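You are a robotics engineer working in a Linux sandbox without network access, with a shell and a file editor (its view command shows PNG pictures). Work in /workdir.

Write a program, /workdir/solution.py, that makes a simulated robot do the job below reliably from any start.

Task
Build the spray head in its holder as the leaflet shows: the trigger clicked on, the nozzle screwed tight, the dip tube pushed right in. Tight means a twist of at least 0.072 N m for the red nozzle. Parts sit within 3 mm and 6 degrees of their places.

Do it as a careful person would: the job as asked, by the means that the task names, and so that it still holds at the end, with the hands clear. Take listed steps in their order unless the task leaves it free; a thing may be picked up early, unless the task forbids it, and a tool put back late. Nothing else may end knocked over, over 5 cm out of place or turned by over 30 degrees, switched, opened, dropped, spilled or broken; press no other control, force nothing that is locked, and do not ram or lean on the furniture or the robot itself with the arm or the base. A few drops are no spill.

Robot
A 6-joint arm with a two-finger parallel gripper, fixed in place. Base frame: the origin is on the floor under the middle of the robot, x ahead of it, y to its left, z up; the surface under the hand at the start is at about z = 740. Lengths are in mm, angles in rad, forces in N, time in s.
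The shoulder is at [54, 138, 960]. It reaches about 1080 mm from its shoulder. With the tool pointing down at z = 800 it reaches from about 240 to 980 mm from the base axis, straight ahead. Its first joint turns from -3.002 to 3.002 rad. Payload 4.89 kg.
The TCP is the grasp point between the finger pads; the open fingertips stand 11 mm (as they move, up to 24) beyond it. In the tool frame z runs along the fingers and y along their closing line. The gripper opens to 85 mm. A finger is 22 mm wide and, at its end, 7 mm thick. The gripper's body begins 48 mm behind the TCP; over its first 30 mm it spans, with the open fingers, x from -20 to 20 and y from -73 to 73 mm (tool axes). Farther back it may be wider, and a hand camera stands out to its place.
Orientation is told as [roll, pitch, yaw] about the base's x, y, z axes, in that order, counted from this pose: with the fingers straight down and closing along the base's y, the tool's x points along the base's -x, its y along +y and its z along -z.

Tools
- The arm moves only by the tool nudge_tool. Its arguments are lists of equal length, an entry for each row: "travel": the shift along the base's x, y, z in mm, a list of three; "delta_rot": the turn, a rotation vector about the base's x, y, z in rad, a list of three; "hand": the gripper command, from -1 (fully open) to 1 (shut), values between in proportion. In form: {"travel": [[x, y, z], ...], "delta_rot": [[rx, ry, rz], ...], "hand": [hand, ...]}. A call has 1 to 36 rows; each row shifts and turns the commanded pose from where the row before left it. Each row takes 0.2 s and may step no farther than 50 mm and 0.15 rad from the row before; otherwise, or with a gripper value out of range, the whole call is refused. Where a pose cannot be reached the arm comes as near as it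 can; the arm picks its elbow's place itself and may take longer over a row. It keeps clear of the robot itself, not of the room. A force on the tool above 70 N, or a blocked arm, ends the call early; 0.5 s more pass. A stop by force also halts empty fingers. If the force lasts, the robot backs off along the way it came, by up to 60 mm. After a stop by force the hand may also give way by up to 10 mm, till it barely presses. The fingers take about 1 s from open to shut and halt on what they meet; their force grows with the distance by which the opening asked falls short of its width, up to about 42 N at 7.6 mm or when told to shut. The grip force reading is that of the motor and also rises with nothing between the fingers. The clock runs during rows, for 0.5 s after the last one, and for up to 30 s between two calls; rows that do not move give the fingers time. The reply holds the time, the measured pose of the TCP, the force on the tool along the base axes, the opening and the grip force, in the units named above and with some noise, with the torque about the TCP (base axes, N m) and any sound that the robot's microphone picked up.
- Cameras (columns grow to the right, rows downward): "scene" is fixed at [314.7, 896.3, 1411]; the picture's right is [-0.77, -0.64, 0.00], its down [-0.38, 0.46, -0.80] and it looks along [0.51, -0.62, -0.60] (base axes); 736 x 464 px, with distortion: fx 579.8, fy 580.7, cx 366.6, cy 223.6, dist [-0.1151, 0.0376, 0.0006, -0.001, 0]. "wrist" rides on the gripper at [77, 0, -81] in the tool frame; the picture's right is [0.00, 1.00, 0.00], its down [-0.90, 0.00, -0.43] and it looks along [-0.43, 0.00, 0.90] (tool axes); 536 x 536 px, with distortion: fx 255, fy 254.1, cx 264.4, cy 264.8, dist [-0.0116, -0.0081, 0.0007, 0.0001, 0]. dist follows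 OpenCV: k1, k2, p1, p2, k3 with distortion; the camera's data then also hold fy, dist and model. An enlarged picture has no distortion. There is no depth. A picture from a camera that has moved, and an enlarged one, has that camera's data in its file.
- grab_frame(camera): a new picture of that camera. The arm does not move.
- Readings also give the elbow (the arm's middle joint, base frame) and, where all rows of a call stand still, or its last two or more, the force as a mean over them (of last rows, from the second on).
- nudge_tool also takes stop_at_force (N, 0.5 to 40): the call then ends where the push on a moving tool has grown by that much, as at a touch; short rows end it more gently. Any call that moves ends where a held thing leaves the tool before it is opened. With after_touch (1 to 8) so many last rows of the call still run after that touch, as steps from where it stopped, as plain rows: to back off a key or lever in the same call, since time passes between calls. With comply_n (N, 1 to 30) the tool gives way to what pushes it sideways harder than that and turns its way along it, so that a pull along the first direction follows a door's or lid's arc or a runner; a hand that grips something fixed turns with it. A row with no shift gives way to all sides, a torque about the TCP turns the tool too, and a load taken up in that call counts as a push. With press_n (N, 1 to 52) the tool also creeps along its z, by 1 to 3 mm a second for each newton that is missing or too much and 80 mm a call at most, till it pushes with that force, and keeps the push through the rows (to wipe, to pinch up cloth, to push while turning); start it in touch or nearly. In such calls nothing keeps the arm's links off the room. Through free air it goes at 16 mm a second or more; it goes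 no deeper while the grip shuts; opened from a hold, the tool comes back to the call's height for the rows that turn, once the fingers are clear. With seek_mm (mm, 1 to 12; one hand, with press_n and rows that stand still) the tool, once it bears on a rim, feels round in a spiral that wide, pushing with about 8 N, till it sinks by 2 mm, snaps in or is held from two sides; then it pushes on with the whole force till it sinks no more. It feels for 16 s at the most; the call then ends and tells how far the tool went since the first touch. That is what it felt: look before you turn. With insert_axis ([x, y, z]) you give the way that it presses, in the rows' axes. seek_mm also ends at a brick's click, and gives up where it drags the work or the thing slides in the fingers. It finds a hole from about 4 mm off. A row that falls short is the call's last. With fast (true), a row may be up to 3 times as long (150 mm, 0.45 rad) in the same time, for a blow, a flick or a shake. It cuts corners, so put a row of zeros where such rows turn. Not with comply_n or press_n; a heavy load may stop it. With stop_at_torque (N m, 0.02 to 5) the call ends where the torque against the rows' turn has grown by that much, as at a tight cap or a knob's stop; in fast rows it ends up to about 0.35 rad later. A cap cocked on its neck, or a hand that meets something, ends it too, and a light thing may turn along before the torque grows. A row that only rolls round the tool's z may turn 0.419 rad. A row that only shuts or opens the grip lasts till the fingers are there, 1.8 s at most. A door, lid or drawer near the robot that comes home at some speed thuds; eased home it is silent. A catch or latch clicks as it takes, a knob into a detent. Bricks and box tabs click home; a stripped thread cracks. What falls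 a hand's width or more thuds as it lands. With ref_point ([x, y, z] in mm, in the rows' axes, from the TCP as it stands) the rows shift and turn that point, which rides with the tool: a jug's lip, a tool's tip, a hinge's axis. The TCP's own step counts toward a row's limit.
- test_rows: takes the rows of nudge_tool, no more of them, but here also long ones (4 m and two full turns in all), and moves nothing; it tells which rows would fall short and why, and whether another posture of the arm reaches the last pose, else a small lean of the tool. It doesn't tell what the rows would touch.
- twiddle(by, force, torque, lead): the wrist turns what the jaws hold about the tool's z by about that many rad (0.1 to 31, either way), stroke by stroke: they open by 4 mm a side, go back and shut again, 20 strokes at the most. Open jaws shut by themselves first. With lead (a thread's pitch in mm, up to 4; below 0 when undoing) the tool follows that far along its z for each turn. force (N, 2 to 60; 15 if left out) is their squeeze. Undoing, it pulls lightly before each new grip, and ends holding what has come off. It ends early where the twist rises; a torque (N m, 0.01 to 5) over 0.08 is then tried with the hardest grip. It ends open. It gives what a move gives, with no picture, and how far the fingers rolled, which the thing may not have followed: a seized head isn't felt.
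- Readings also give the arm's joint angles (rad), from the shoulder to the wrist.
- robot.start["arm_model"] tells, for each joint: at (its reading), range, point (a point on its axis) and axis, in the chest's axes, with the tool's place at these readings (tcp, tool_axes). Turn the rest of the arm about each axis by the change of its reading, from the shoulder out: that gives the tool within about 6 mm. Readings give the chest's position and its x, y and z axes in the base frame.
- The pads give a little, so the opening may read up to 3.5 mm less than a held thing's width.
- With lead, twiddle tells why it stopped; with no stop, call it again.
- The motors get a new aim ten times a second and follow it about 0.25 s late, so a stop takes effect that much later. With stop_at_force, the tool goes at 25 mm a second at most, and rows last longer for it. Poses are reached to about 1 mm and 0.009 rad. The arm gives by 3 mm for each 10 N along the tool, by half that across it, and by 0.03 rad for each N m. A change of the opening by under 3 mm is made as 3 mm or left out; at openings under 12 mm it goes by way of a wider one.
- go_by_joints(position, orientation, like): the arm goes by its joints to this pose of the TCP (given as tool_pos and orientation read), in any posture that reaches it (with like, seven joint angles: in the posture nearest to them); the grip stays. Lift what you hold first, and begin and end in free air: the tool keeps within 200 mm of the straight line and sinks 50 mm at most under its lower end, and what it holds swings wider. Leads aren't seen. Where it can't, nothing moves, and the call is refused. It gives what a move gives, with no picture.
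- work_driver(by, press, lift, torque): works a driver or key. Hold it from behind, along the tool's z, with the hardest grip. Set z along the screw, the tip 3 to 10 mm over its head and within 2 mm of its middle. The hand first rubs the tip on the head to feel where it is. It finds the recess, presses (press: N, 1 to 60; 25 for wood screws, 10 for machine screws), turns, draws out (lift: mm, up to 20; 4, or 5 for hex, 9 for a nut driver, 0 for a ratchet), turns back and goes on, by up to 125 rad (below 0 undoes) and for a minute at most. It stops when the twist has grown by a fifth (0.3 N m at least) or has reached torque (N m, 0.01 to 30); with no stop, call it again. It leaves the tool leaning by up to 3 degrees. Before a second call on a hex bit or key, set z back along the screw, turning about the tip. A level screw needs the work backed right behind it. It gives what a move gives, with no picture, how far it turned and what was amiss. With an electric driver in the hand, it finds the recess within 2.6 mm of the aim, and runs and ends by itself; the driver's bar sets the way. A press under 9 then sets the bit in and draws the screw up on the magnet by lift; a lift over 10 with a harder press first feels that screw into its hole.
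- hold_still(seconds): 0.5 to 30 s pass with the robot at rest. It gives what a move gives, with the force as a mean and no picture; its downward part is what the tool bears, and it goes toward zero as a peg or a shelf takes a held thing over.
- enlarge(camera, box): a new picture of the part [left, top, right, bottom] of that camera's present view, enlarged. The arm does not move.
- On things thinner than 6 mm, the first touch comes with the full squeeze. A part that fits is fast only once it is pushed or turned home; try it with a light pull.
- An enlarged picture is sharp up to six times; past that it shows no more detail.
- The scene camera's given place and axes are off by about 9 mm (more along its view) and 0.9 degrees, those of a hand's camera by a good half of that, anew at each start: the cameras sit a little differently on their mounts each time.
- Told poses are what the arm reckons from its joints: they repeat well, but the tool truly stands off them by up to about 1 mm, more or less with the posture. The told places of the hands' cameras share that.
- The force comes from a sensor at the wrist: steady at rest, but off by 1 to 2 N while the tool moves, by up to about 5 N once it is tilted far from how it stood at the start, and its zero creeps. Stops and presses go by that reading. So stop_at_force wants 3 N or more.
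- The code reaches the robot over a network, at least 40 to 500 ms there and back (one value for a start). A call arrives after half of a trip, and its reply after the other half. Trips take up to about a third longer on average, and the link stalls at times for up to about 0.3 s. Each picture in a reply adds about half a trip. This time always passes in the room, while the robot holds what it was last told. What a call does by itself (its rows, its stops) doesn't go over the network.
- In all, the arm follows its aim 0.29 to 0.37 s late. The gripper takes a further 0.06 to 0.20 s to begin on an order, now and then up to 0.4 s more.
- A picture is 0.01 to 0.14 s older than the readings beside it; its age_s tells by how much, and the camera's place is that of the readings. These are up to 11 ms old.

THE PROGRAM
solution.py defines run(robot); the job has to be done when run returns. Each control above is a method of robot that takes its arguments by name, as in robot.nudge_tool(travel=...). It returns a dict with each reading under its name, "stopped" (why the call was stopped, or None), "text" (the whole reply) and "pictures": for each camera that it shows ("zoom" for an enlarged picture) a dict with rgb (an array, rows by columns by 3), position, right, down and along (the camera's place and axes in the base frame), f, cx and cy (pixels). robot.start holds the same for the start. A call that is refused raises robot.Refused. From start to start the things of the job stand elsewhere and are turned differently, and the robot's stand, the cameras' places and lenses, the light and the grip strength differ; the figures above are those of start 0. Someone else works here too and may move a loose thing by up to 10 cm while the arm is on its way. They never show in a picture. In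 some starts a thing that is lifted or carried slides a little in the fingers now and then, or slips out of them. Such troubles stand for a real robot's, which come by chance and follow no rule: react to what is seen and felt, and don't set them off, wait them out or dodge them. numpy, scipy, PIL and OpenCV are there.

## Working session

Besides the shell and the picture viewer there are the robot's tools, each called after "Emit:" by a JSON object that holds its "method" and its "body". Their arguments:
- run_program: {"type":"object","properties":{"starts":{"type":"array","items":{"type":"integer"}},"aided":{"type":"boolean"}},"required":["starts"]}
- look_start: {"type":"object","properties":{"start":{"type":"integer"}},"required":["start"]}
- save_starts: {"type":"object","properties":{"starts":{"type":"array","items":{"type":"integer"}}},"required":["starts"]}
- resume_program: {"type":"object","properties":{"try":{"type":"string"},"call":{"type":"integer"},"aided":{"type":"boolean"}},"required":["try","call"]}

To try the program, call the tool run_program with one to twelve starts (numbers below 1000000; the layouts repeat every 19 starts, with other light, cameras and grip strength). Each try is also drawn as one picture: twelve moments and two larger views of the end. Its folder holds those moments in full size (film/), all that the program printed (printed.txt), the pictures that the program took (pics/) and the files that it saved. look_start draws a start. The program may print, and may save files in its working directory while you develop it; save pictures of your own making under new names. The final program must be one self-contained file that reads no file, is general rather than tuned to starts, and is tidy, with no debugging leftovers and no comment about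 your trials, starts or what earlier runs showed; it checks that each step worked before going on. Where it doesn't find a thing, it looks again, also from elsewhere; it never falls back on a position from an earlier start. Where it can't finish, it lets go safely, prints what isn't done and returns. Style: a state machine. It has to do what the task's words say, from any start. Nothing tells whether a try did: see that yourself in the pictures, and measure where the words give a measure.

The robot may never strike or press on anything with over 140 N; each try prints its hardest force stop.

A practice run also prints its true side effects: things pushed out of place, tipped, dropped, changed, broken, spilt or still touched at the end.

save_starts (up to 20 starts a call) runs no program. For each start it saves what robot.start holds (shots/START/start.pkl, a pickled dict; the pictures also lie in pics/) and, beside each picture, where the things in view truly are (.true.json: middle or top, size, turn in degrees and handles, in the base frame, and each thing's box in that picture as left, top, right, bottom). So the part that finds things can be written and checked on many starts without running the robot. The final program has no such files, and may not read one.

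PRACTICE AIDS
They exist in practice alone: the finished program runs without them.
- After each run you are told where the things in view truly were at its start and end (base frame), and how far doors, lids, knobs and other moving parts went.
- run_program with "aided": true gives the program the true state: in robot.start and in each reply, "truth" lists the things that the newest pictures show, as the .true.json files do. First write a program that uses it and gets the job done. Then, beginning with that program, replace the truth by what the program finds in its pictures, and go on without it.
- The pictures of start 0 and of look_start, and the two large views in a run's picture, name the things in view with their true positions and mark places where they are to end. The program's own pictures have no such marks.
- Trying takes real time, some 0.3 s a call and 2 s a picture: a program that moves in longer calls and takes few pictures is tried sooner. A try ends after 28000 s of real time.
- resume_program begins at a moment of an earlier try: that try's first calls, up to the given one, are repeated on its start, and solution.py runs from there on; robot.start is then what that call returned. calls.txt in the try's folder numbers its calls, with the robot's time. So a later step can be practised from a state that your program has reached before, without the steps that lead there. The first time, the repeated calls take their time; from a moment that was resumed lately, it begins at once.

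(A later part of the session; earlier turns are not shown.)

View /tmp/a.png

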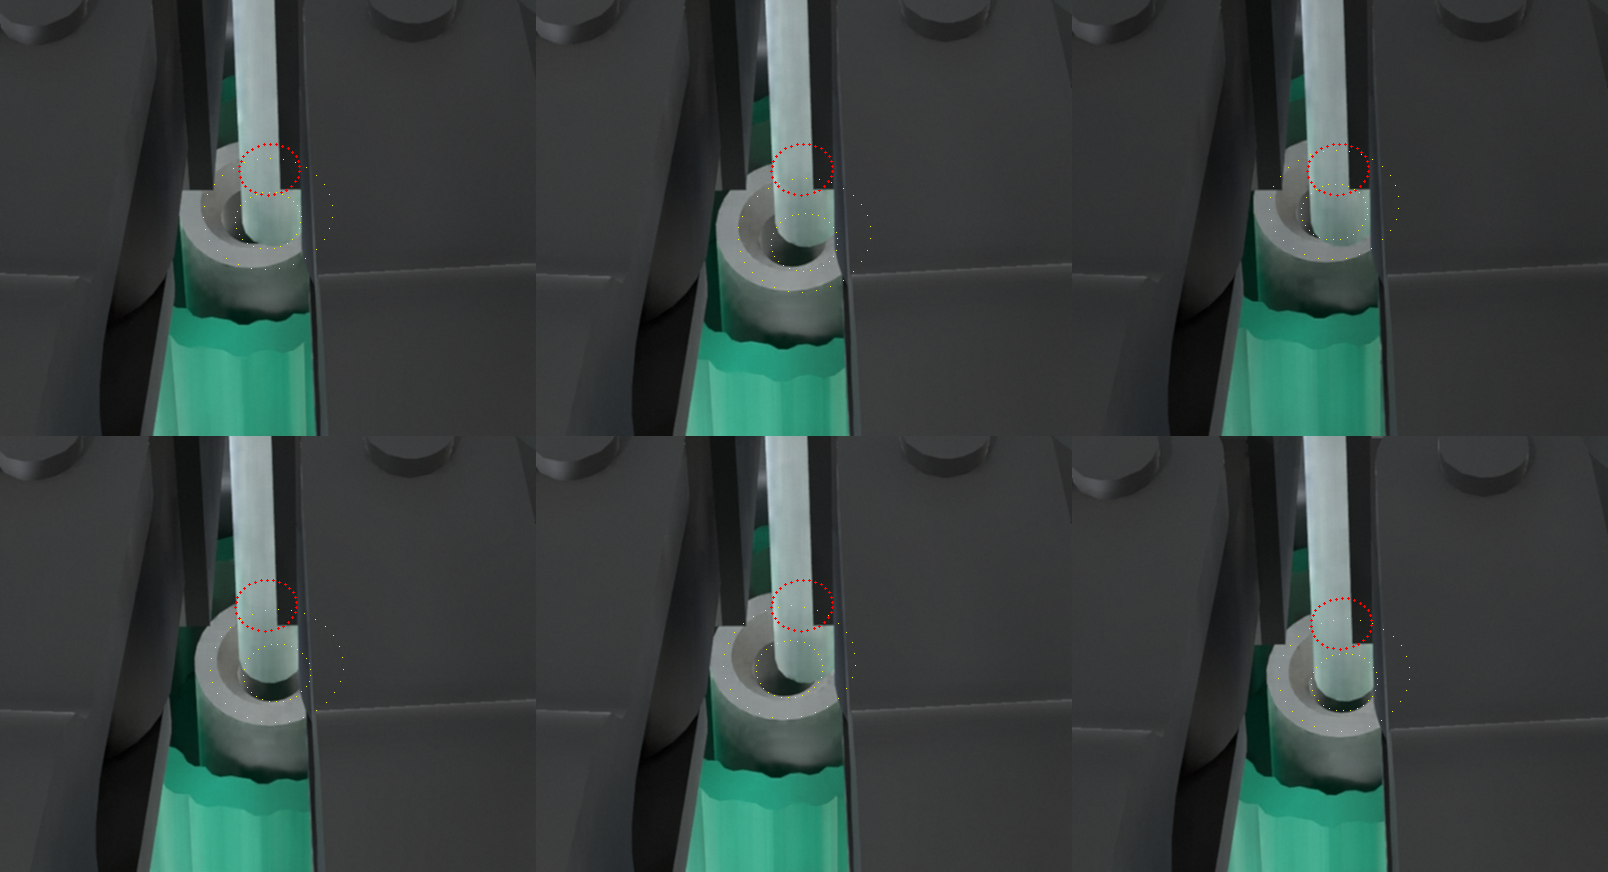

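```bash
cd /workdir && wc -l src/*.py && cat dev/ed.py && cat src/f_job.py
```

```text
   253 src/a_geom.py
   260 src/b_fit.py
   344 src/c_world.py
   159 src/d_arm.py
   287 src/e_plan.py
   589 src/f_job.py
  1892 total
def sub(f,a,b,n=1):
    f={'a':'src/a_geom.py','b':'src/b_fit.py','c':'src/c_world.py','d':'src/d_arm.py','e':'src/e_plan.py','f':'src/f_job.py'}.get(f,f)
    s=open(f).read(); assert s.count(a)>=1,(f,a)
    assert n!=1 or s.count(a)==1,('ambiguous',f,a)
    open(f,'w').write(s.replace(a,b))


# ---------------------------------------------------------------- the job

# seat: the part's final pose on its base. Counted out along the seat's z, it stands free of the base at clear,
# has entered it at entered and is set on at loose. mouth: the piece of the base that it is lined up with.
Step = namedtuple("Step", "part base seat clear entered loose mouth")
CYLINDER_MOUTH, BARREL_MOUTH = (CYLINDER_TOP[:3, 3], 15), (BARREL_TOP[:3, 3], 14)
BODY_SEAT = shift(-77.2, 0, 25.2)
STEPS = [
    Step("body", "holder", BODY_SEAT, 10, 2, 0, None),
    Step("spring", "body", shift(24, 0, 20), 24, 21, 17.8, CYLINDER_MOUTH),
    Step("piston", "body", shift(24, 0, 33.6), 10.4, 6, 0, CYLINDER_MOUTH),
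    Step("trigger", "body", shift(11.5, 0, 46.4), 25.6, 6, 1.2, BARREL_MOUTH),
    Step("pin", "body", shift(0, 0, 57.7), 14.3, 7, 0, BARREL_MOUTH),
    Step("nozzle", "body", shift(0, 0, 60), 18, 7.2, 4.7, BARREL_MOUTH),
    Step("tube", "holder", BODY_SEAT @ COLLAR @ shift(0, 0, 8), 27, 7.5, 5, None),
]
CAMERA_SIDES = {"trigger": (-1, 0, 0), "tube": (0, 0, 1)}  # in the part's frame: from where the camera sees most
SIDESTEPS = {  # along the seat's x and y, in the order in which they are tried
    "body": [(0.4, 0), (1.2, 0), (-0.4, 0), (2, 0), (-1.2, 0), (0.8, 1), (0.8, -1), (-0.4, 1), (-0.4, -1)],
    "tube": [(0, 0), (1.8, 0), (-1.8, 0), (1, 1), (1, -1), (-1, 1), (-1, -1), (2.8, 0), (-2.8, 0)],
    "other": [(0, 0), (0, -0.7), (0, 0.7), (1, 0), (-1, 0), (0, -1.4), (0, 1.4), (1.8, 0.4), (-1.8, -0.4)],
}
STANDPOINTS = [((0, 0), (70, 95), (70, -95)), ((20, 25), (120, 40), (20, -70))]  # of the camera: back, left
OPEN = 85.0
THREAD_LENGTH, THREAD_PITCH, NOZZLE_TORQUE = 4.0, 2.0, 0.12
POOR = -2  # the merit of a hold that is only taken for want of any other
MOST_DETOURS = 14  # setbacks and changes of grip, for each part


class Job:
    """The state machine: each state is a method that returns the next one."""

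    def __init__(self, robot):
        self.arm = Arm(robot)
        self.world = World()
        self.built = []
        self.held = None                # the part's pose in the hand's frame
        self.slack = 0                  # how far off that may be, once the part has slid
        self.hold = self.place = None   # where the part is gripped, and where it is let go
        self.for_seat = False           # whether that place is its seat
        self.fastened = False           # whether its click, twist or push has been felt
        self.stroke = None              # the first and the last hand pose of a shove
        self.board_known = self.holder_known = False
        self.detours = self.surveys = 0

    def run(self):
        state = self.calibrate
        state = getattr(self, 'resumed', state)  #DBG
        while state:
            dstate(self, state)  #DBG
            try:
                state = state()
            except (Setback, self.arm.robot.Refused, ValueError, LookupError, cv2.error) as setback:
                dtrace(setback)  #DBG
                last_resorts = {self.give_up: self.set_free, self.set_free: None}
                state = last_resorts.get(state, self.after_setback(setback, self.recover))

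    def after_setback(self, what, state):
        """The state to go on with, unless too much has gone wrong."""
        print(f"setback: {what}")
        dbg(f"setback: {what}")  #DBG
        self.detours += 1
        return state if self.detours <= MOST_DETOURS else self.give_up

    @property
    def step(self):
        return STEPS[len(self.built)] if len(self.built) < len(STEPS) else None

    @property
    def seat(self):
        return self.world.poses[self.step.base] @ self.step.seat

    @property
    def from_seat(self):
        """Where the held part is, counted from its seat; z runs out of the seat."""
        middle = SHAPES[self.step.part].middle
        return apply(inv(self.seat) @ self.arm.pose @ self.held, middle) - middle

    @property
    def way_out(self):
        """The corners of the part's way off its seat: how far out, and how much higher.

        The tube must leave its socket, rise out of the guide, and then get past the trigger.
        """
        return [(19, 0), (19, 12), (30, 12)] if self.step.part == "tube" else [(self.step.clear + 3, 0)]

    @property
    def fastening(self):
        """The state that makes the part fast, or None if it only lies in its seat."""
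        return {"trigger": self.click_trigger, "nozzle": self.screw_nozzle, "tube": self.push_tube}.get(self.step.part)

    @property
    def loose_things(self):
        return [name for name in KINDS if name not in self.built and (self.held is None or name != self.step.part)]

    @property
    def gripping(self):
        return self.held is not None and self.arm.width > 1.2

    @property
    def width_as_planned(self):
        return -3.8 < self.arm.width - self.hold.grasp.width < 2

    @property
    def on_thread(self):
        """Whether the held part is the nozzle and has met its thread: a pull would now lift the whole head."""
        return (self.step.part == "nozzle" and "body" in self.world.poses and norm(self.from_seat[:2]) < 4
                and -10 < self.from_seat[2] < self.step.entered)

    def over_seat(self, out, dx=0.0, dy=0.0):
        """The hand pose that holds the part this far out from its seat."""
        return self.seat @ shift(dx, dy, out) @ self.place.pose @ inv(self.held)

    # ---- moving and looking

    def boxes(self, opened):
        """The room that the hand takes up to an opening, or else with the part that it holds."""
        if self.held is None:
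            return hand_boxes(self.arm.width, max(opened, self.arm.width))
        corners = apply(self.held, SHAPES[self.step.part].corners)
        corners[:, 1] = abs(corners[:, 1])
        part = np.c_[corners.min(0) * (1, 0, 1) - self.slack * np.array((1, 0, 1)), corners.max(0) + self.slack]
        return np.r_[hand_boxes(self.arm.width, self.arm.width), [part.ravel()]]

    def travel(self, goal):
        if self.held is not None and not self.gripping:
            raise Setback("the part has left the fingers")
        self.arm.move(*Space(self.world).route(self.arm.aim, goal, self.boxes(0)))

    def look_at(self, point, radius, height, back=0, left=0):
        self.travel(Space(self.world).viewpoint(point, height, back, left, self.boxes(OPEN)))
        if self.held is None and self.arm.width < OPEN - 3:
            self.arm.set_grip(OPEN)
        return self.arm.look(point, radius)

    def shot(self, view, name, focus=None):
        """A picture and a thing's shape, with the other things marked as standing in the way."""
        world, view = self.world, copy(view)
        point = world.middle(name) if name in world.poses else self.arm.pose[:3, 3]
        near = [other for other in KINDS if other in world.poses and norm(world.middle(other) - point) < 150]
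        view.focus = focus
        view.blockers = view.blockers + [(SHAPES[other], world.poses[other]) for other in near if other != name]
        if self.held is not None and name != self.step.part:
            view.blockers.append((SHAPES[self.step.part], view.hand @ self.held))
        return view, SHAPES[name]

    def look_round(self, point, radius, standpoints=STANDPOINTS[0]):
        return [self.look_at(point, radius, 230, back, left) for back, left in standpoints]

    def identify(self, name, views, point):
        """Sets a thing's pose from close pictures of a point. Returns whether they do show it there."""
        world, shots = self.world, [self.shot(view, name) for view in views]
        fit = world.examine(name, [view for view, _ in shots], point)
        dbg('study', name, fit.support, pp(fit.pose), 'middle', apply(fit.pose, SHAPES[name].middle), tr(name))  #DBG
        dov(name, [self.shot(view, name)[0] for view in views], [(SHAPES[name], fit.pose)])  #DBG
        world.put(name, fit.pose)
        shown = fit.support > 0.5 and world.presence(shots, name, fit.pose) > 0.15
        if not (shown and world.in_workplace(world.middle(name))):
            world.dismiss(name, point)
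        return name in world.poses

    def study(self, name):
        """Looks at a thing from three sides, and updates its pose and those of its close neighbours."""
        world, shape, point = self.world, SHAPES[name], self.world.middle(name)
        pose, standpoints = world.poses[name], STANDPOINTS[self.detours // 2 % 2]
        for first in standpoints:
            wides = [self.look_at(point, shape.radius + 100, 250, *first)]
            world.put(name, pose)
            world.recheck(wides[0], name)
            if name in world.poses:
                break
        else:
            world.dismiss(name, point)
            raise Setback(f"the {name} is not where it was")
        neighbours = [other for other in self.loose_things if other in world.poses and other not in (name, "holder")]
        for other in neighbours:
            if wides[0].sees(apply(world.poses[other], SHAPES[other].corners)).mean() > 0.6:
                world.recheck(wides[0], other)
        point, radius = world.middle(name), shape.radius + 8
        close = [other for other in neighbours
                 if other in world.poses and name != "holder" and world.distance(name, other) < 40]
        views = [self.arm.look(point, radius)]
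        for back, left in [standpoint for standpoint in standpoints if standpoint != first]:
            views.append(self.look_at(point, radius, 220, back, left))
            wides += [self.arm.look(point, shape.radius + 80)] if close else []
        if not self.identify(name, views, point):
            raise Setback(f"what looked like the {name} is something else")
        for other in close:
            fit = world.settle(other, wides, world.poses[other])
            if fit.support - world.unlikeliness(other, fit.pose) > 0.6:
                world.put(other, fit.pose)

    def confirm(self, view, name, focus=None):
        """Corrects a thing's place on its level from one close picture; it must not have moved far."""
        pose = self.world.poses[name]
        if focus and len(self.shot(view, name, focus)[0].edges(SHAPES[name], pose, 450)[0]) < 40:
            focus = None
        turns = focus is None and not (KINDS[name].is_round and abs(pose[2, 2]) > 0.7)
        fit = locate([self.shot(view, name, focus)], pose, (2, 2, 0, 0, 0, 0.02 * turns))
        dbg('confirm', name, focus is not None, round(fit.support, 2), (fit.pose - pose)[:3, 3], rotvec(fit.pose @ inv(pose))[2])  #DBG
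        dov('confirm' + name, [self.shot(view, name, focus)[0]], [(SHAPES[name], fit.pose)])  #DBG
        if fit.support < 0.45:
            raise Setback(f"the {name} has moved")
        self.world.put(name, fit.pose)

    def check_in_hand(self):
        """Measures how the part sits between the pads: as it was gripped, or slid and tipped."""
        name, shape = self.step.part, SHAPES[self.step.part]
        views = [self.arm.look(apply(self.arm.pose @ self.held, middle), radius + 12)
                 for middle, radius in shape.ends or [(shape.middle, shape.radius)]]
        shots = [(self.shot(view, name)[0].in_frame(view.hand), shape) for view in views]
        firm = best_fit(method(shots, self.held, (2, 0.3, 0, 0.01, 0, 0.004)) for method in (refine, locate))
        slid = locate(shots, firm.pose, (1, 0.3, 5, 0.01, 0.15, 0.004))
        for fit in (firm, slid):  #DBG
            dbg('in hand', name, round(fit.support, 2), apply(fit.pose, shape.middle) - apply(self.held, shape.middle), rotvec(fit.pose @ inv(self.held)))  #DBG
        fit = slid if slid.support > firm.support + 1.5 / shape.radius else firm  # a small part's depth is unsure
        dov('hand' + name, [s[0] for s in shots], [(shape, fit.pose)])  #DBG
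        if fit.support < 0.45 or not self.width_as_planned:
            self.slack = 10 + shape.radius * (1 / 3 if self.width_as_planned else 0.8)
            raise Setback(f"the {name} is not held as planned")
        self.held = fit.pose

    def line_up(self, wanted, measure):
        """Brings the hand to the pose that wanted() gives, which each call of measure() makes more exact."""
        for _ in range(3):
            before = wanted()
            measure()
            dbg('line up', (wanted() - before)[:3, 3], rotvec(wanted() @ inv(before)))  #DBG
            self.arm.move(wanted())
            if norm((wanted() - before)[:3, 3]) < 1.2:
                break

    def let_go(self, pose):
        """Opens the fingers round a part that now rests at this pose, and draws them clear of it."""
        name, arm = self.step.part, self.arm
        arm.set_grip(self.place.opening)
        self.held, self.slack = None, 0
        self.world.put(name, pose)
        if arm.feel(-arm.aim[:3, 2] * Space(self.world).standoff(arm.aim, self.place.opening), 4) > 2:
            raise Setback(f"the fingers caught on the {name}")

    def draw_out(self):
        """Takes the held part off its seat, if it is on it, along the way in."""
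        if self.step.base in self.world.poses and -10 < self.from_seat[2] < self.step.clear + 2:
            for out, up in self.way_out:
                height = self.seat[2, :2] @ self.from_seat[:2]
                leg = self.seat[:3, 2] * max(out - self.from_seat[2], 0.5) + UP * max(up - height, 0)
                if norm(self.from_seat[:2]) < 6 + up and self.arm.feel(leg, 2) > 2:
                    raise Setback(f"the {self.step.part} is stuck")

    def retreat(self):
        """Lifts the hand clear of everything, with the part if it still has it."""
        arm = self.arm
        if self.gripping and self.on_thread:
            self.let_go(self.seat)
        elif self.gripping:
            self.draw_out()
        elif self.held is not None:
            name, point = self.step.part, apply(arm.pose @ self.held, SHAPES[self.step.part].middle)
            self.world.put(name, self.world.standing(name, KINDS[name].stances[0], point))
            self.held, self.slack = None, 0
        elif arm.pose[2, 3] < BOARD_Z + 120:
            arm.feel(-arm.aim[:3, 2] * 25, 4)
        rise = np.clip(BOARD_Z + 160 - arm.pose[2, 3], 2, 15 if self.slack else 80)
        too_far = max(posture(raised(arm.aim, rise)).stretch - 805, 0)
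        arm.feel(UP * rise + too_far * unit((SHOULDER - arm.aim[:3, 3]) * (1, 1, 0)), 4)

    def resting_place(self):
        """The best place to put the held part down: where it was taken from, if the hand is still over that."""
        name, space = self.step.part, Space(self.world)
< truncated lines 286-313 >
...ads(self.arm.width)))
        rough = search(shots, np.eye(4), (14, 12, 16, 0, 0, 0), 4)
        fit = refine(shots, rough, (10, 10, 10, 0.03, 0.03, 0.03), (9, 7, 5, 3, 2.5, 2.5))
        dbg('calibration', fit.support)  #DBG
        if fit.support < 0.7:
            raise Setback("the pads do not show clearly")
        self.arm.mount = inv(fit.pose) @ self.arm.mount
        return self.find_board

    def find_board(self):
        self.world.put("board", board_in_scene(self.arm.robot.grab_frame(camera="scene")["pictures"]["scene"]).pose)
        return self.survey

    def survey(self):
        """Looks over the whole workplace for the things that are missing, each time from other places."""
        world = self.world
        radius = 150 + 20 * min(self.surveys, 2)
        height, back, left = [(320, 30, 0), (300, 90, 60), (340, 0, -60)][self.surveys % 3]
        self.surveys += 1
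        tiles = [(-100, -240), (-100, 0), (-100, 240), (90, 240), (90, 0), (90, -240)]
        views = [self.look_at(apply(world.poses["board"], (x, y, 0)), radius, height, back, left) for x, y in tiles]
        if not self.board_known:
            world.learn_fixtures(views)
            self.board_known = True
        world.scan(views, [name for name in self.loose_things if name not in world.poses])
        dbg('survey', {n: world.middle(n).round() for n in world.poses})  #DBG
        for name in ("holder", self.step.part):
            if name in self.loose_things and name not in world.poses:
                raise Setback(f"the {name} is not to be seen")
        return self.find

    def search_head(self):
        """Looks for a lost part on top of the head, before the whole workplace is searched."""
        name, shape = self.step.part, SHAPES[self.step.part]
        point = self.world.perch(name, self.look_round(self.world.middle("body"), 90))
        if point is None:
            return self.survey
        self.world.put(name, shift(*point - shape.middle))
        return self.plan if self.identify(name, self.look_round(point, shape.radius + 12), point) else self.survey

    def find(self):
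        if not self.step:
            return self.finish
        for name in ["holder"] * (not self.holder_known) + [self.step.part] * (self.held is None):
            if name not in self.world.poses:
                return self.search_head if self.built and name != "holder" else self.survey
            self.study(name)
            self.holder_known = True
        return self.plan if self.held is None else self.replan

    def plan(self):
        """Chooses a grasp with which the part can be built in, or else a place where it can be gripped anew."""
        name = self.step.part
        space, poses = Space(self.world, name), likenesses(name, self.world.poses[name])
        places = self.seat_places(space, GRASPS[name])
        pairs = [(hold, place) for place in places for hold in space.holds(poses, [place.grasp]) if hold.merit > POOR]
        self.for_seat = bool(pairs)
        if not pairs:
            holds = [hold for hold in space.holds(poses, GRASPS[name]) if hold.merit > POOR]
            self.stroke = space.shove(name) if not holds and self.detours < MOST_DETOURS / 2 else None
            if self.stroke:
                return self.shove
            holds = holds or space.holds(poses, GRASPS[name], 0.2)
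            pairs = space.regrasps(name, holds, [place.grasp for place in places])
        if not pairs:
            self.world.dismiss(name, self.world.middle(name))
            raise Setback(f"there is no room to grip the {name}")
        self.hold, self.place = max(pairs, key=lambda pair: pair[0].merit + pair[1].merit)
        dbg('plan', self.for_seat, [g is self.hold.grasp for g in GRASPS[name]].index(True), self.hold.merit, self.hold.opening, pp(self.hold.pose @ self.hold.grasp.hand), self.place.merit, pp(self.place.pose @ self.place.grasp.hand))  #DBG
        return self.pick

    def replan(self):
        """With the part in the hand after a setback: tries its seat once more, or else puts it down."""
        places = self.seat_places(Space(self.world), [self.hold.grasp]) if self.for_seat and not self.slack else []
        self.for_seat = False
        self.place = places[0] if places else self.resting_place()
        return self.carry if places else self.put_down

    def shove(self):
        """Pushes a part that lies too close to something else out into the open."""
        name, arm, (first, last) = self.step.part, self.arm, self.stroke
        standoff = Space(self.world).standoff(first, 0)
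        dbg('shove', pp(first), pp(last))  #DBG
        self.detours += 1
        self.world.snags.append(first)
        arm.set_grip(0)
        self.travel(backed(first, standoff))
        if arm.feel(first[:3, 2] * standoff, 3) > 1.5:
            raise Setback(f"the fingers met something on the way down to the {name}")
        arm.follow(between(arm.aim, last, 2.5), stop_at_force=12)
        self.world.put(name, shift(*0.5 * (last - first)[:3, 3]) @ self.world.poses[name])
        arm.feel(-first[:3, 2] * (standoff + 10), 4)
        return self.find

    def pick(self):
        name, arm, world, hold = self.step.part, self.arm, self.world, self.hold
        world.put(name, hold.pose)
        space, hand, wide = Space(world), hold.pose @ hold.grasp.hand, hold.opening + 10
        lift = max(1.4 - space.over_ground(hand, hand_boxes(hold.grasp.width, hold.opening)), 0)
        standoff = space.standoff(hand, wide)

        def ready():
            return backed(raised(world.poses[name] @ hold.grasp.hand, lift), standoff)

        arm.set_grip(wide)
        self.travel(ready())
        self.line_up(ready, lambda: self.confirm(arm.look(world.middle(name), SHAPES[name].radius + 8), name))
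        arm.set_grip(hold.opening)
        short = arm.feel(hand[:3, 2] * standoff, 3)
        if short > 2.5:
            world.snags.append(hand)
            raise Setback(f"the fingers met something on the way down to the {name}")
        arm.set_grip(0)
        dbg('gripped', arm.width, 'of', hold.grasp.width, 'short', short, 'standoff', standoff, arm.force, arm.reading['ft_torque'])  #DBG
        if not self.width_as_planned:
            world.snags.append(hand)
            arm.set_grip(hold.opening)
            raise Setback(f"the {name} is not between the fingers")
        self.held, self.fastened = inv(backed(ready(), short - standoff)) @ world.poses[name], False
        world.forget(name)
        if self.for_seat and self.on_thread:
            return self.screw_nozzle
        self.draw_out()
        if arm.feel(UP * 25, 5) > 2:
            raise Setback(f"the {name} is caught on something")
        return self.carry if self.for_seat else self.put_down

    def put_down(self):
        """Rests the part on the board, to be gripped anew."""
        arm, hand = self.arm, self.place.pose @ inv(self.held)
        self.detours += 1
        if self.place is not self.hold:
            self.travel(raised(hand, 12 + SHAPES[self.step.part].radius / 4 + self.slack))
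        if not arm.feel(-UP * max((arm.aim - hand)[2, 3] - 7, 1), 3):
            arm.feel(-UP * (20 + self.slack), 1)
        dbg('put down', (arm.pose @ self.held - self.place.pose)[:3, 3])  #DBG
        self.let_go(self.place.pose)
        return self.find if self.detours <= MOST_DETOURS else self.give_up

    def carry(self):
        """Brings the part over its seat and lines it up there."""
        step, arm = self.step, self.arm
        lift, radius = {"body": (5, 45), "trigger": (5, 45), "tube": (40, 130)}.get(step.part, (5, 30))

        def ready():
            return raised(self.over_seat(step.clear + 3), lift)

        def measure():
            self.check_in_hand()
            self.confirm(arm.look(apply(self.seat, (0, 0, step.clear)), radius), step.base, step.mouth)

        self.check_in_hand()
        self.travel(raised(ready(), 25))
        if arm.feel(-UP * 25, 3) > 1.5:
            raise Setback(f"the {step.part} met something above its seat")
        self.line_up(ready, measure)
        return self.lay_tube if step.part == "tube" else self.insert

    def lay_tube(self):
        """Lowers the tube into the guide's slot. Where it lands on the funnel, it is tried a little to the side."""
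        arm, holder, (out, up) = self.arm, self.world.poses["holder"], self.way_out[1]
        if arm.feel(-UP * ((arm.aim - self.over_seat(out))[2, 3] - up), 3) > 1.5:
            raise Setback("the tube met something above the guide")
        for aside in (0, 0.8, -0.8, 1.6, -1.6, 2.4, -2.4):
            self.world.put("holder", holder @ shift(0, aside, 0))
            arm.move(raised(self.over_seat(out), up))
            short = arm.feel(-UP * up)
            dbg('lay', aside, short, arm.force)  #DBG
            if short < 1.2:
                return self.insert
            arm.move(raised(self.over_seat(out), up))
        raise Setback("the tube does not go into the guide")

    def insert(self):
        """Eases the part in. Where it lands on a rim, it is lifted off and tried a little to the side."""
        step, arm, way = self.step, self.arm, -self.seat[:3, 2]
        out, arm.clicks = self.from_seat[2], 0
        for dx, dy in SIDESTEPS.get(step.part, SIDESTEPS["other"]):
            arm.move(self.over_seat(out, dx, dy))
            arm.feel(way * (out - step.loose + 2.5 * (step.part != "spring")), 1)
            dbg('insert', dx, dy, 0, 'out', self.from_seat[2], arm.force)  #DBG
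            if not self.gripping:
                raise Setback("the part has left the fingers")
            if self.from_seat[2] < step.entered:
                return self.fastening or self.release
            out = self.way_out[0][0]
            arm.move(self.over_seat(out, dx, dy), step=4)
            self.check_in_hand()
        raise Setback(f"the {step.part} does not go in")

    def click_trigger(self):
        if not self.arm.clicks:
            self.arm.press(-self.seat[:3, 2], 32, 5)
        self.fastened = self.arm.clicks > 0
        return self.release

    def screw_nozzle(self):
        """Screws the nozzle tight. A twist that comes much too early means that it is cocked."""
        to_go = min(self.from_seat[2], THREAD_LENGTH)
        went = self.arm.screw(2 * THREAD_LENGTH, THREAD_PITCH, NOZZLE_TORQUE)
        dbg('screw', to_go, went)  #DBG
        self.fastened = went is not None and went > to_go - THREAD_LENGTH / 2
        return self.release

    def push_tube(self):
        """Pushes the tube to the bottom of its socket, with less force than would slide the holder."""
        self.fastened = self.arm.press(-self.seat[:3, 2], 7, 10)
        return self.release

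    def release(self):
        self.let_go(self.seat)
        return self.inspect

    def inspect(self):
        """Makes sure by pictures that the part sits in its place. If it sits badly, it is fitted anew."""
        step, world = self.step, self.world
        name, shape = step.part, SHAPES[step.part]
        world.put(name, self.seat)
        for standpoints in STANDPOINTS:
            views = self.look_round(world.middle(name), shape.radius + 12, standpoints)
            base = locate([self.shot(view, step.base) for view in views], world.poses[step.base], (2, 2, 0, 0, 0, 0.02))
            dbg('base', base.support, (base.pose - world.poses[step.base])[:3, 3], rotvec(base.pose @ inv(world.poses[step.base]))[2])  #DBG
            if base.support > 0.5:
                world.put(step.base, base.pose)
            shots, home = [self.shot(view, name) for view in views], self.seat
            fit = locate(shots, home, (2.5, 2.5, 2.5, 0.03, 0.03, 0.03), 20)
            offset = inv(home) @ fit.pose
            across, along = np.split(apply(offset, shape.middle) - shape.middle, [2])
            dbg('AFTER', name, fit.support, world.presence(shots, name, fit.pose), across, along, np.arccos(offset[2, 2]), self.fastened, tr(name), tr('body'))  #DBG
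            dov('after' + name, [s[0] for s in shots], [(shape, fit.pose)])  #DBG
            if ((self.fastened or not self.fastening) and world.presence(shots, name, fit.pose) > 0.42
                    and norm(across) < 3 and -4.5 < along[0] < 2.2 + home[2, 2] and offset[2, 2] > np.cos(0.1)):
                world.mount(name, step.base, fit.pose)
                self.built.append(name)
                self.detours = 0
                return self.find
        fits = [locate(shots, home @ shift(0, 0, out), (4, 4, 4, 0.2, 0.2, 0.1)) for out in (3, 8, 13)]
        fit = max([fit] + fits, key=lambda fit: world.presence(shots, name, fit.pose))
        if world.presence(shots, name, fit.pose) > 0.42:
            world.put(name, fit.pose)
            return self.after_setback(f"the {name} is not home", self.plan)
        world.put(name, world.standing(name, KINDS[name].stances[0], world.middle(name)))
        self.holder_known = False
        return self.after_setback(f"the {name} is not in its place", self.find)

    def finish(self):
        """A last look at the whole head."""
        views = [self.look_at(self.world.middle("body"), 70, 260, 70, left) for left in (95, -95)]
        amiss = []
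        for name in ("body", "trigger", "nozzle"):
            shots = [self.shot(view, name) for view in views]
            fit = locate(shots, self.world.poses[name], (2, 2, 1, 0, 0, 0.02))
            dbg('FINAL', name, fit.support, self.world.presence(shots, name, fit.pose), tr(name))  #DBG
            if self.world.presence(shots, name, fit.pose) < 0.42:
                amiss.append(name)
        dbg('FINAL', tr('holder'), tr('tube'))  #DBG
        print("not done, out of place: " + ", ".join(amiss) if amiss else "done: the spray head is built")

    def recover(self):
        """Gets the hand into free air.

        A part that has slid in the fingers is put down first. One that was lost over its seat may have fallen into it.
        """
        step = self.step
        over_seat = self.held is not None and step.base in self.world.poses and norm(self.from_seat[:2]) < 15
        if self.gripping:
            self.holder_known = False
            if not self.slack:
                self.check_in_hand()
        self.retreat()
        if self.slack:
            return self.replan
        if over_seat and self.held is None:
            return self.inspect
        return self.find if self.board_known else self.calibrate

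    def give_up(self):
        print("not done: " + (", ".join(step.part for step in STEPS[len(self.built):]) or "the last check"))
        self.retreat()
        if self.held is not None:
            self.place = self.resting_place()
            self.put_down()
            self.retreat()

    def set_free(self):
        """The last resort: lowers what the hand holds until it rests, lets go and moves clear."""
        if self.gripping:
            self.arm.feel(-UP * (self.arm.pose[2, 3] - TABLE_Z), 3)
            self.arm.set_grip(self.hold.opening)
        self.arm.feel(UP * 80, 4)
```

```bash
cd /workdir && cat src/a_geom.py
```

```text
"""Builds the spray head in its holder, step by step as the leaflet shows.

Parts are found by colour and then located by fitting their outlines to enlarged
pictures of the wrist camera. A state machine (Job) picks, fits and checks one
part after the other. Lengths are in mm, poses are 4 x 4 matrices in the base frame.
"""
from collections import namedtuple
from copy import copy
from itertools import product

import cv2
import numpy as np
from numpy.linalg import inv, norm
from scipy.spatial import ConvexHull, cKDTree
from scipy.spatial.transform import Rotation

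UP = np.array([0.0, 0.0, 1.0])
TABLE_Z = 740.0
BOARD_Z = TABLE_Z + 8.7


class Setback(Exception):
    """A step did not go as planned; the state machine looks again and retries."""


# ---------------------------------------------------------------- geometry

def shift(*offset):
    T = np.eye(4)
    T[:3, 3] = offset
    return T


def turn(*rotvec):
    T = np.eye(4)
    T[:3, :3] = cv2.Rodrigues(np.array(rotvec, float))[0]
    return T


def apply(T, points):
    return np.asarray(points, float) @ T[:3, :3].T + T[:3, 3]


def rotvec(T):
    return Rotation.from_matrix(T[:3, :3]).as_rotvec()


def unit(v):
    return v / norm(v, axis=-1, keepdims=True)


def wrap(angle):
    return (angle + np.pi) % (2 * np.pi) - np.pi


def heading(v):
    return np.arctan2(v[1], v[0])


def angle_between(a, b):
    return np.arccos(np.clip(unit(a) @ unit(b), -1, 1))


def placed(point, yaw=0.0, pitch=0.0):
    return shift(*point) @ turn(0, 0, yaw) @ turn(0, pitch, 0)


def raised(pose, height):
    return shift(0, 0, height) @ pose


def backed(hand, distance):
    return hand @ shift(0, 0, -distance)


def hand_at(point, yaw=0.0, lean=0.0):
    """Hand pose. The camera looks along yaw; with lean > 0 the fingers point that way too."""
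    return placed(point, yaw, np.pi - lean)


# ---------------------------------------------------------------- shapes

def block(x, y, z, bevel=0.0):
    """Corner points of a box, with rounded edges if bevel is given."""
    rounding = unit(np.array([(1, 0, 0), (0, 1, 0), (0, 0, 1), (1, 1, 0), (1, 0, 1), (0, 1, 1.0)])) - 1
    return np.unique([np.array([cx, cy, cz]) + bevel * r * (sx, sy, sz)
                      for sx, cx in zip((-1, 1), sorted(x))
                      for sy, cy in zip((-1, 1), sorted(y))
                      for sz, cz in zip((-1, 1), sorted(z)) for r in rounding], axis=0)


def lathe(profile, frame=np.eye(4), sides=40):
    """Points of a round solid about the frame's z, from (radius, height) pairs."""
    a = np.arange(sides) * 2 * np.pi / sides
    return apply(frame, np.concatenate([np.c_[r * np.cos(a), r * np.sin(a), 0 * a + z] for r, z in profile]))


def prism(outline, y):
    return np.array([(x, side, z) for x, z in outline for side in y], float)


class Shape:
    """A union of convex solids, with rings (the rims of bores) drawn on it.

    The ends (balls: middle, radius) of a long thing count more in a fit, for only they tell where it lies lengthwise.
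    """

    def __init__(self, solids, rings=(), ends=()):
        edges, self.planes, skin = [], [], []
        for points in solids:
            hull = ConvexHull(points)
            normals = hull.equations[:, :3]
            for face, (corners, neighbours) in enumerate(zip(hull.simplices, hull.neighbors)):
                for k, other in enumerate(neighbours):
                    if other > face and normals[face] @ normals[other] < 0.99999:
                        edges.append((points[corners[k - 1]], points[corners[k - 2]], normals[face], normals[other]))
            self.planes.append(np.unique(hull.equations.round(4), axis=0))
            skin += [self._cover(points[corners]) for corners in hull.simplices]
        for radius, frame in rings:
            ring = lathe([(radius, 0)], frame)
            edges += [(a, b, frame[:3, 2], frame[:3, 2]) for a, b in zip(ring, np.roll(ring, 1, 0))]
        self.a, self.b, self.left, self.right = np.array(edges).transpose(1, 0, 2)
        fold = (self.left * self.right).sum(1)
        self.sharp = (fold < np.cos(np.radians(38))) | (fold > 0.999999)
        self.solids, self.rings, self.ends = solids, rings, list(ends)
        self.corners = np.concatenate(solids)
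        self.middle = (self.corners.min(0) + self.corners.max(0)) / 2
        self.radius = norm(self.corners - self.middle, axis=1).max()
        skin = np.concatenate(skin)
        cell = np.clip(self.radius / 40, 1.5, 3)
        self.skin = skin[np.unique(np.round(skin / cell), axis=0, return_index=True)[1]]
        self.landmarks, gaps = np.zeros((70, 3)), np.full(len(self.skin), np.inf)
        for landmark in self.landmarks:  # each as far as can be from those before
            landmark[:] = self.skin[gaps.argmax()]
            gaps = np.minimum(gaps, norm(self.skin - landmark, axis=1))

    @staticmethod
    def _cover(triangle):
        n = int(min(60, norm(triangle - np.roll(triangle, 1, 0), axis=1).max() / 2 + 1))
        i, j = np.triu_indices(n + 1)
        return np.c_[i, j - i, n - j] @ triangle / n

    def hides(self, points, eye, margin=-0.12):
        """Which of the points this shape hides from the eye (all in the shape's frame)."""
        hidden = np.zeros(len(points), bool)
        for planes in self.planes:
            rate = (eye - points) @ planes[:, :3].T
            meet = (margin - points @ planes[:, :3].T - planes[:, 3]) / np.where(rate == 0, 1e-12, rate)
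            hidden |= np.where(rate < 0, meet, 0).max(1, initial=0) < np.where(rate >= 0, meet, 1).min(1, initial=1)
        for radius, frame in self.rings:  # what lies in a bore shows through its mouth
            inner, outer = apply(inv(frame), points), apply(inv(frame), eye)
            mouth = inner + (outer - inner) * inner[:, 2:] / (inner[:, 2:] - outer[2])
            hidden &= (inner[:, 2] * outer[2] > 0) | (norm([inner[:, :2], mouth[:, :2]], axis=2).max(0) > radius - 0.3)
        return hidden

    def edges(self, eye, step):
        """Points, step apart, on the edges seen from the eye, and the edges' directions."""
        left = ((eye - self.a) * self.left).sum(1) > 0
        right = ((eye - self.a) * self.right).sum(1) > 0
        shown = (left != right) | (left & right & self.sharp)
        a, along = self.a[shown], (self.b - self.a)[shown]
        length = norm(np.cross(along, unit(eye - a)), axis=1)
        ends = np.cumsum(length)
        marks = np.arange(step / 2, length.sum(), step)
        k = np.searchsorted(ends, marks)
        points = a[k] + along[k] * (1 - (ends[k] - marks) / length[k])[:, None]
        seen = ~self.hides(points, eye)
        return points[seen], unit(along[k])[seen]


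def mirrored(points):
    return [points, points * (1, -1, 1)]


def tip_reach(width):
    """How far the fingertips stand beyond the TCP at this opening."""
    return np.sqrt(57.15 ** 2 - (width / 2 - 6.1) ** 2) - 33.3


def pads(width):
    tip, arc = tip_reach(width), np.linspace(0, np.pi / 2, 7)
    outline = [(side * (6.1 + 4.9 * np.cos(a)), tip - 4.9 + 4.9 * np.sin(a)) for side in (-1, 1) for a in arc]
    outline += [(-11, tip - 37.4), (11, tip - 37.4)]
    half = width / 2
    return Shape(mirrored(prism(outline, (half, half + 1.56))) + mirrored(prism(outline, (half + 1.56, half + 6.55))))


def hand_boxes(shut, opened):
    """The room that the hand takes between two openings, as rows of x, |y| and z ranges in its own frame."""
    inner, outer, tip, back = shut / 2, opened / 2, max(tip_reach(shut), tip_reach(opened)), tip_reach(opened)
    return np.array([
        (-11, 11, inner, outer + 6.6, back - 37, tip),          # pads
        (-8, 8, inner, outer + 11.5, back - 37, tip - 6.5),     # their backs
        (-8, 8, inner, outer + 14, back - 37, tip - 11),
        (-14.5, 14.5, inner, outer + 39, back - 58, tip - 37),  # finger joints
        (-20, 20, inner, 60, -48, tip - 52),                    # links
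        (-20, 20, 0, 74, -100, -48),                            # palm
        (-42, 42, 0, 44, -200, -98),                            # flange
        (-56, -30, 0, 18, -123, -83),                           # plug
        (35, 100, 0, 22, -130, -84)])                           # camera


def box_gap(points, boxes):
    """How near points in the hand's frame come to its boxes, up to 15 mm."""
    points = np.c_[points[:, 0], abs(points[:, 1]), points[:, 2]]
    low, high = boxes[:, ::2], boxes[:, 1::2]
    points = points[((points > low.min(0) - 15) & (points < high.max(0) + 15)).all(1)][:, None]
    return norm(np.maximum(low - points, points - high).clip(0), axis=2).min(initial=15)


def fingers(width):
    """The fingers as far as the wrist camera sees them; a little thicker, so that no fit clings to their edges."""
    boxes = hand_boxes(width - 1.2, width)[:4]
    return Shape([solid for box in boxes for solid in mirrored(block(*box.reshape(3, 2)))])


# Places in the pump body's frame: z runs up the barrel, x toward the collar.
BARREL_TOP = shift(0, 0, 72)
CYLINDER_TOP = shift(24, 0, 44)
COLLAR = shift(42, 0, 16.5) @ turn(0, np.pi / 2, 0)

SHAPES = {
    "board": Shape(
        [block((-134, 134), (-309, 309), (-0.1, 0)), block((10, 40), (-270, -157), (0, 7.5)),
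         block((-90, -60), (157, 163), (0, 20.6))]
        + [block(x, (y - 4, y + 4), (0, top)) for y in (-130, -230)
           for x, top in (((-100, -60), 11.8), ((-88.5, -71.5), 16.5))]),
    "leaflet": Shape([prism([(0, 0), (135, 265), (192, 0)], (-210, 210))]),
    "holder": Shape(
        [block((-105, 105), (-40, 40), (0, 8), 1.3), block((-98.8, -7), (-26.2, 26.2), (5, 24), 1.3),
         block((-98.8, -91.5), (-18.2, 18.2), (22, 34), 1), block((70, 80), (-12, 12), (6, 37.5))]
        + mirrored(block((-91.5, -43), (12.5, 18.2), (22, 34), 1))
        + mirrored(block((-32.7, -12.4), (17.1, 22.1), (22, 34), 1))
        + mirrored(block((-12.4, -7), (8, 22.1), (22, 34), 1))
        + mirrored(prism([(12, 36), (12, 45.8), (8, 45.8), (3.5, 40.5), (3.5, 36)], (70, 80))[:, [1, 0, 2]])),
    "body": Shape(
        [lathe([(7.5, 43), (7.5, 72)]), lathe([(10.8, -27), (10.8, 0)], CYLINDER_TOP),
         np.r_[block((-14, 8.2), (-12, 12), (2, 35), 1.5), block((-10.2, 8.2), (-12, 12), (35, 44.3), 1.5)],
         block((-14, 42), (-12, 12), (0, 18), 2), lathe([(16.45, 0), (16.45, 22)], COLLAR)],
        [(5.25, BARREL_TOP), (8.9, CYLINDER_TOP)]),
    "spring": Shape([lathe([(5.6, 0), (5.6, 13.6)])], [(4.3, turn(np.pi, 0, 0)), (4.3, shift(0, 0, 13.6))]),
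    "piston": Shape([lathe([(7.6, 0), (7.6, 18)]), lathe([(4, 17), (4, 22.6), (3, 23.6)])]),
    "trigger": Shape(
        mirrored(block((-18.5, 1), (8, 11.6), (0, 13.2), 0.7))
        + [block((0, 3), (-11.55, 11.55), (2, 17.3), 0.7),
           prism([(1, 17.2), (27.7, 17.6), (28.1, 12.3), (1, 12)], (-7.5, 7.5)),
           prism([(27.7, 17.6), (45.6, 22.4), (47.3, 17.4), (28.1, 12.3)], (-7.5, 7.5)),
           prism([(45.6, 22.4), (60.1, 30), (60.5, 26.4), (47.3, 17.4)], (-7.5, 7.5))]),
    "pin": Shape([lathe([(3.2, 0), (4, 0.9), (4, 19.1), (3.2, 20)])]),
    "nozzle": Shape([lathe([(10.5, 0), (10.5, 19.2), (9, 22)])], [(8.2, turn(np.pi, 0, 0))]),
    "tube": Shape([lathe([(3, 0), (3, 130)]), lathe([(4, 127), (6.45, 131), (6.45, 150), (5.2, 152)])],
                  ends=[((0, 0, 1), 7), ((0, 0, 139), 16)]),
}
```

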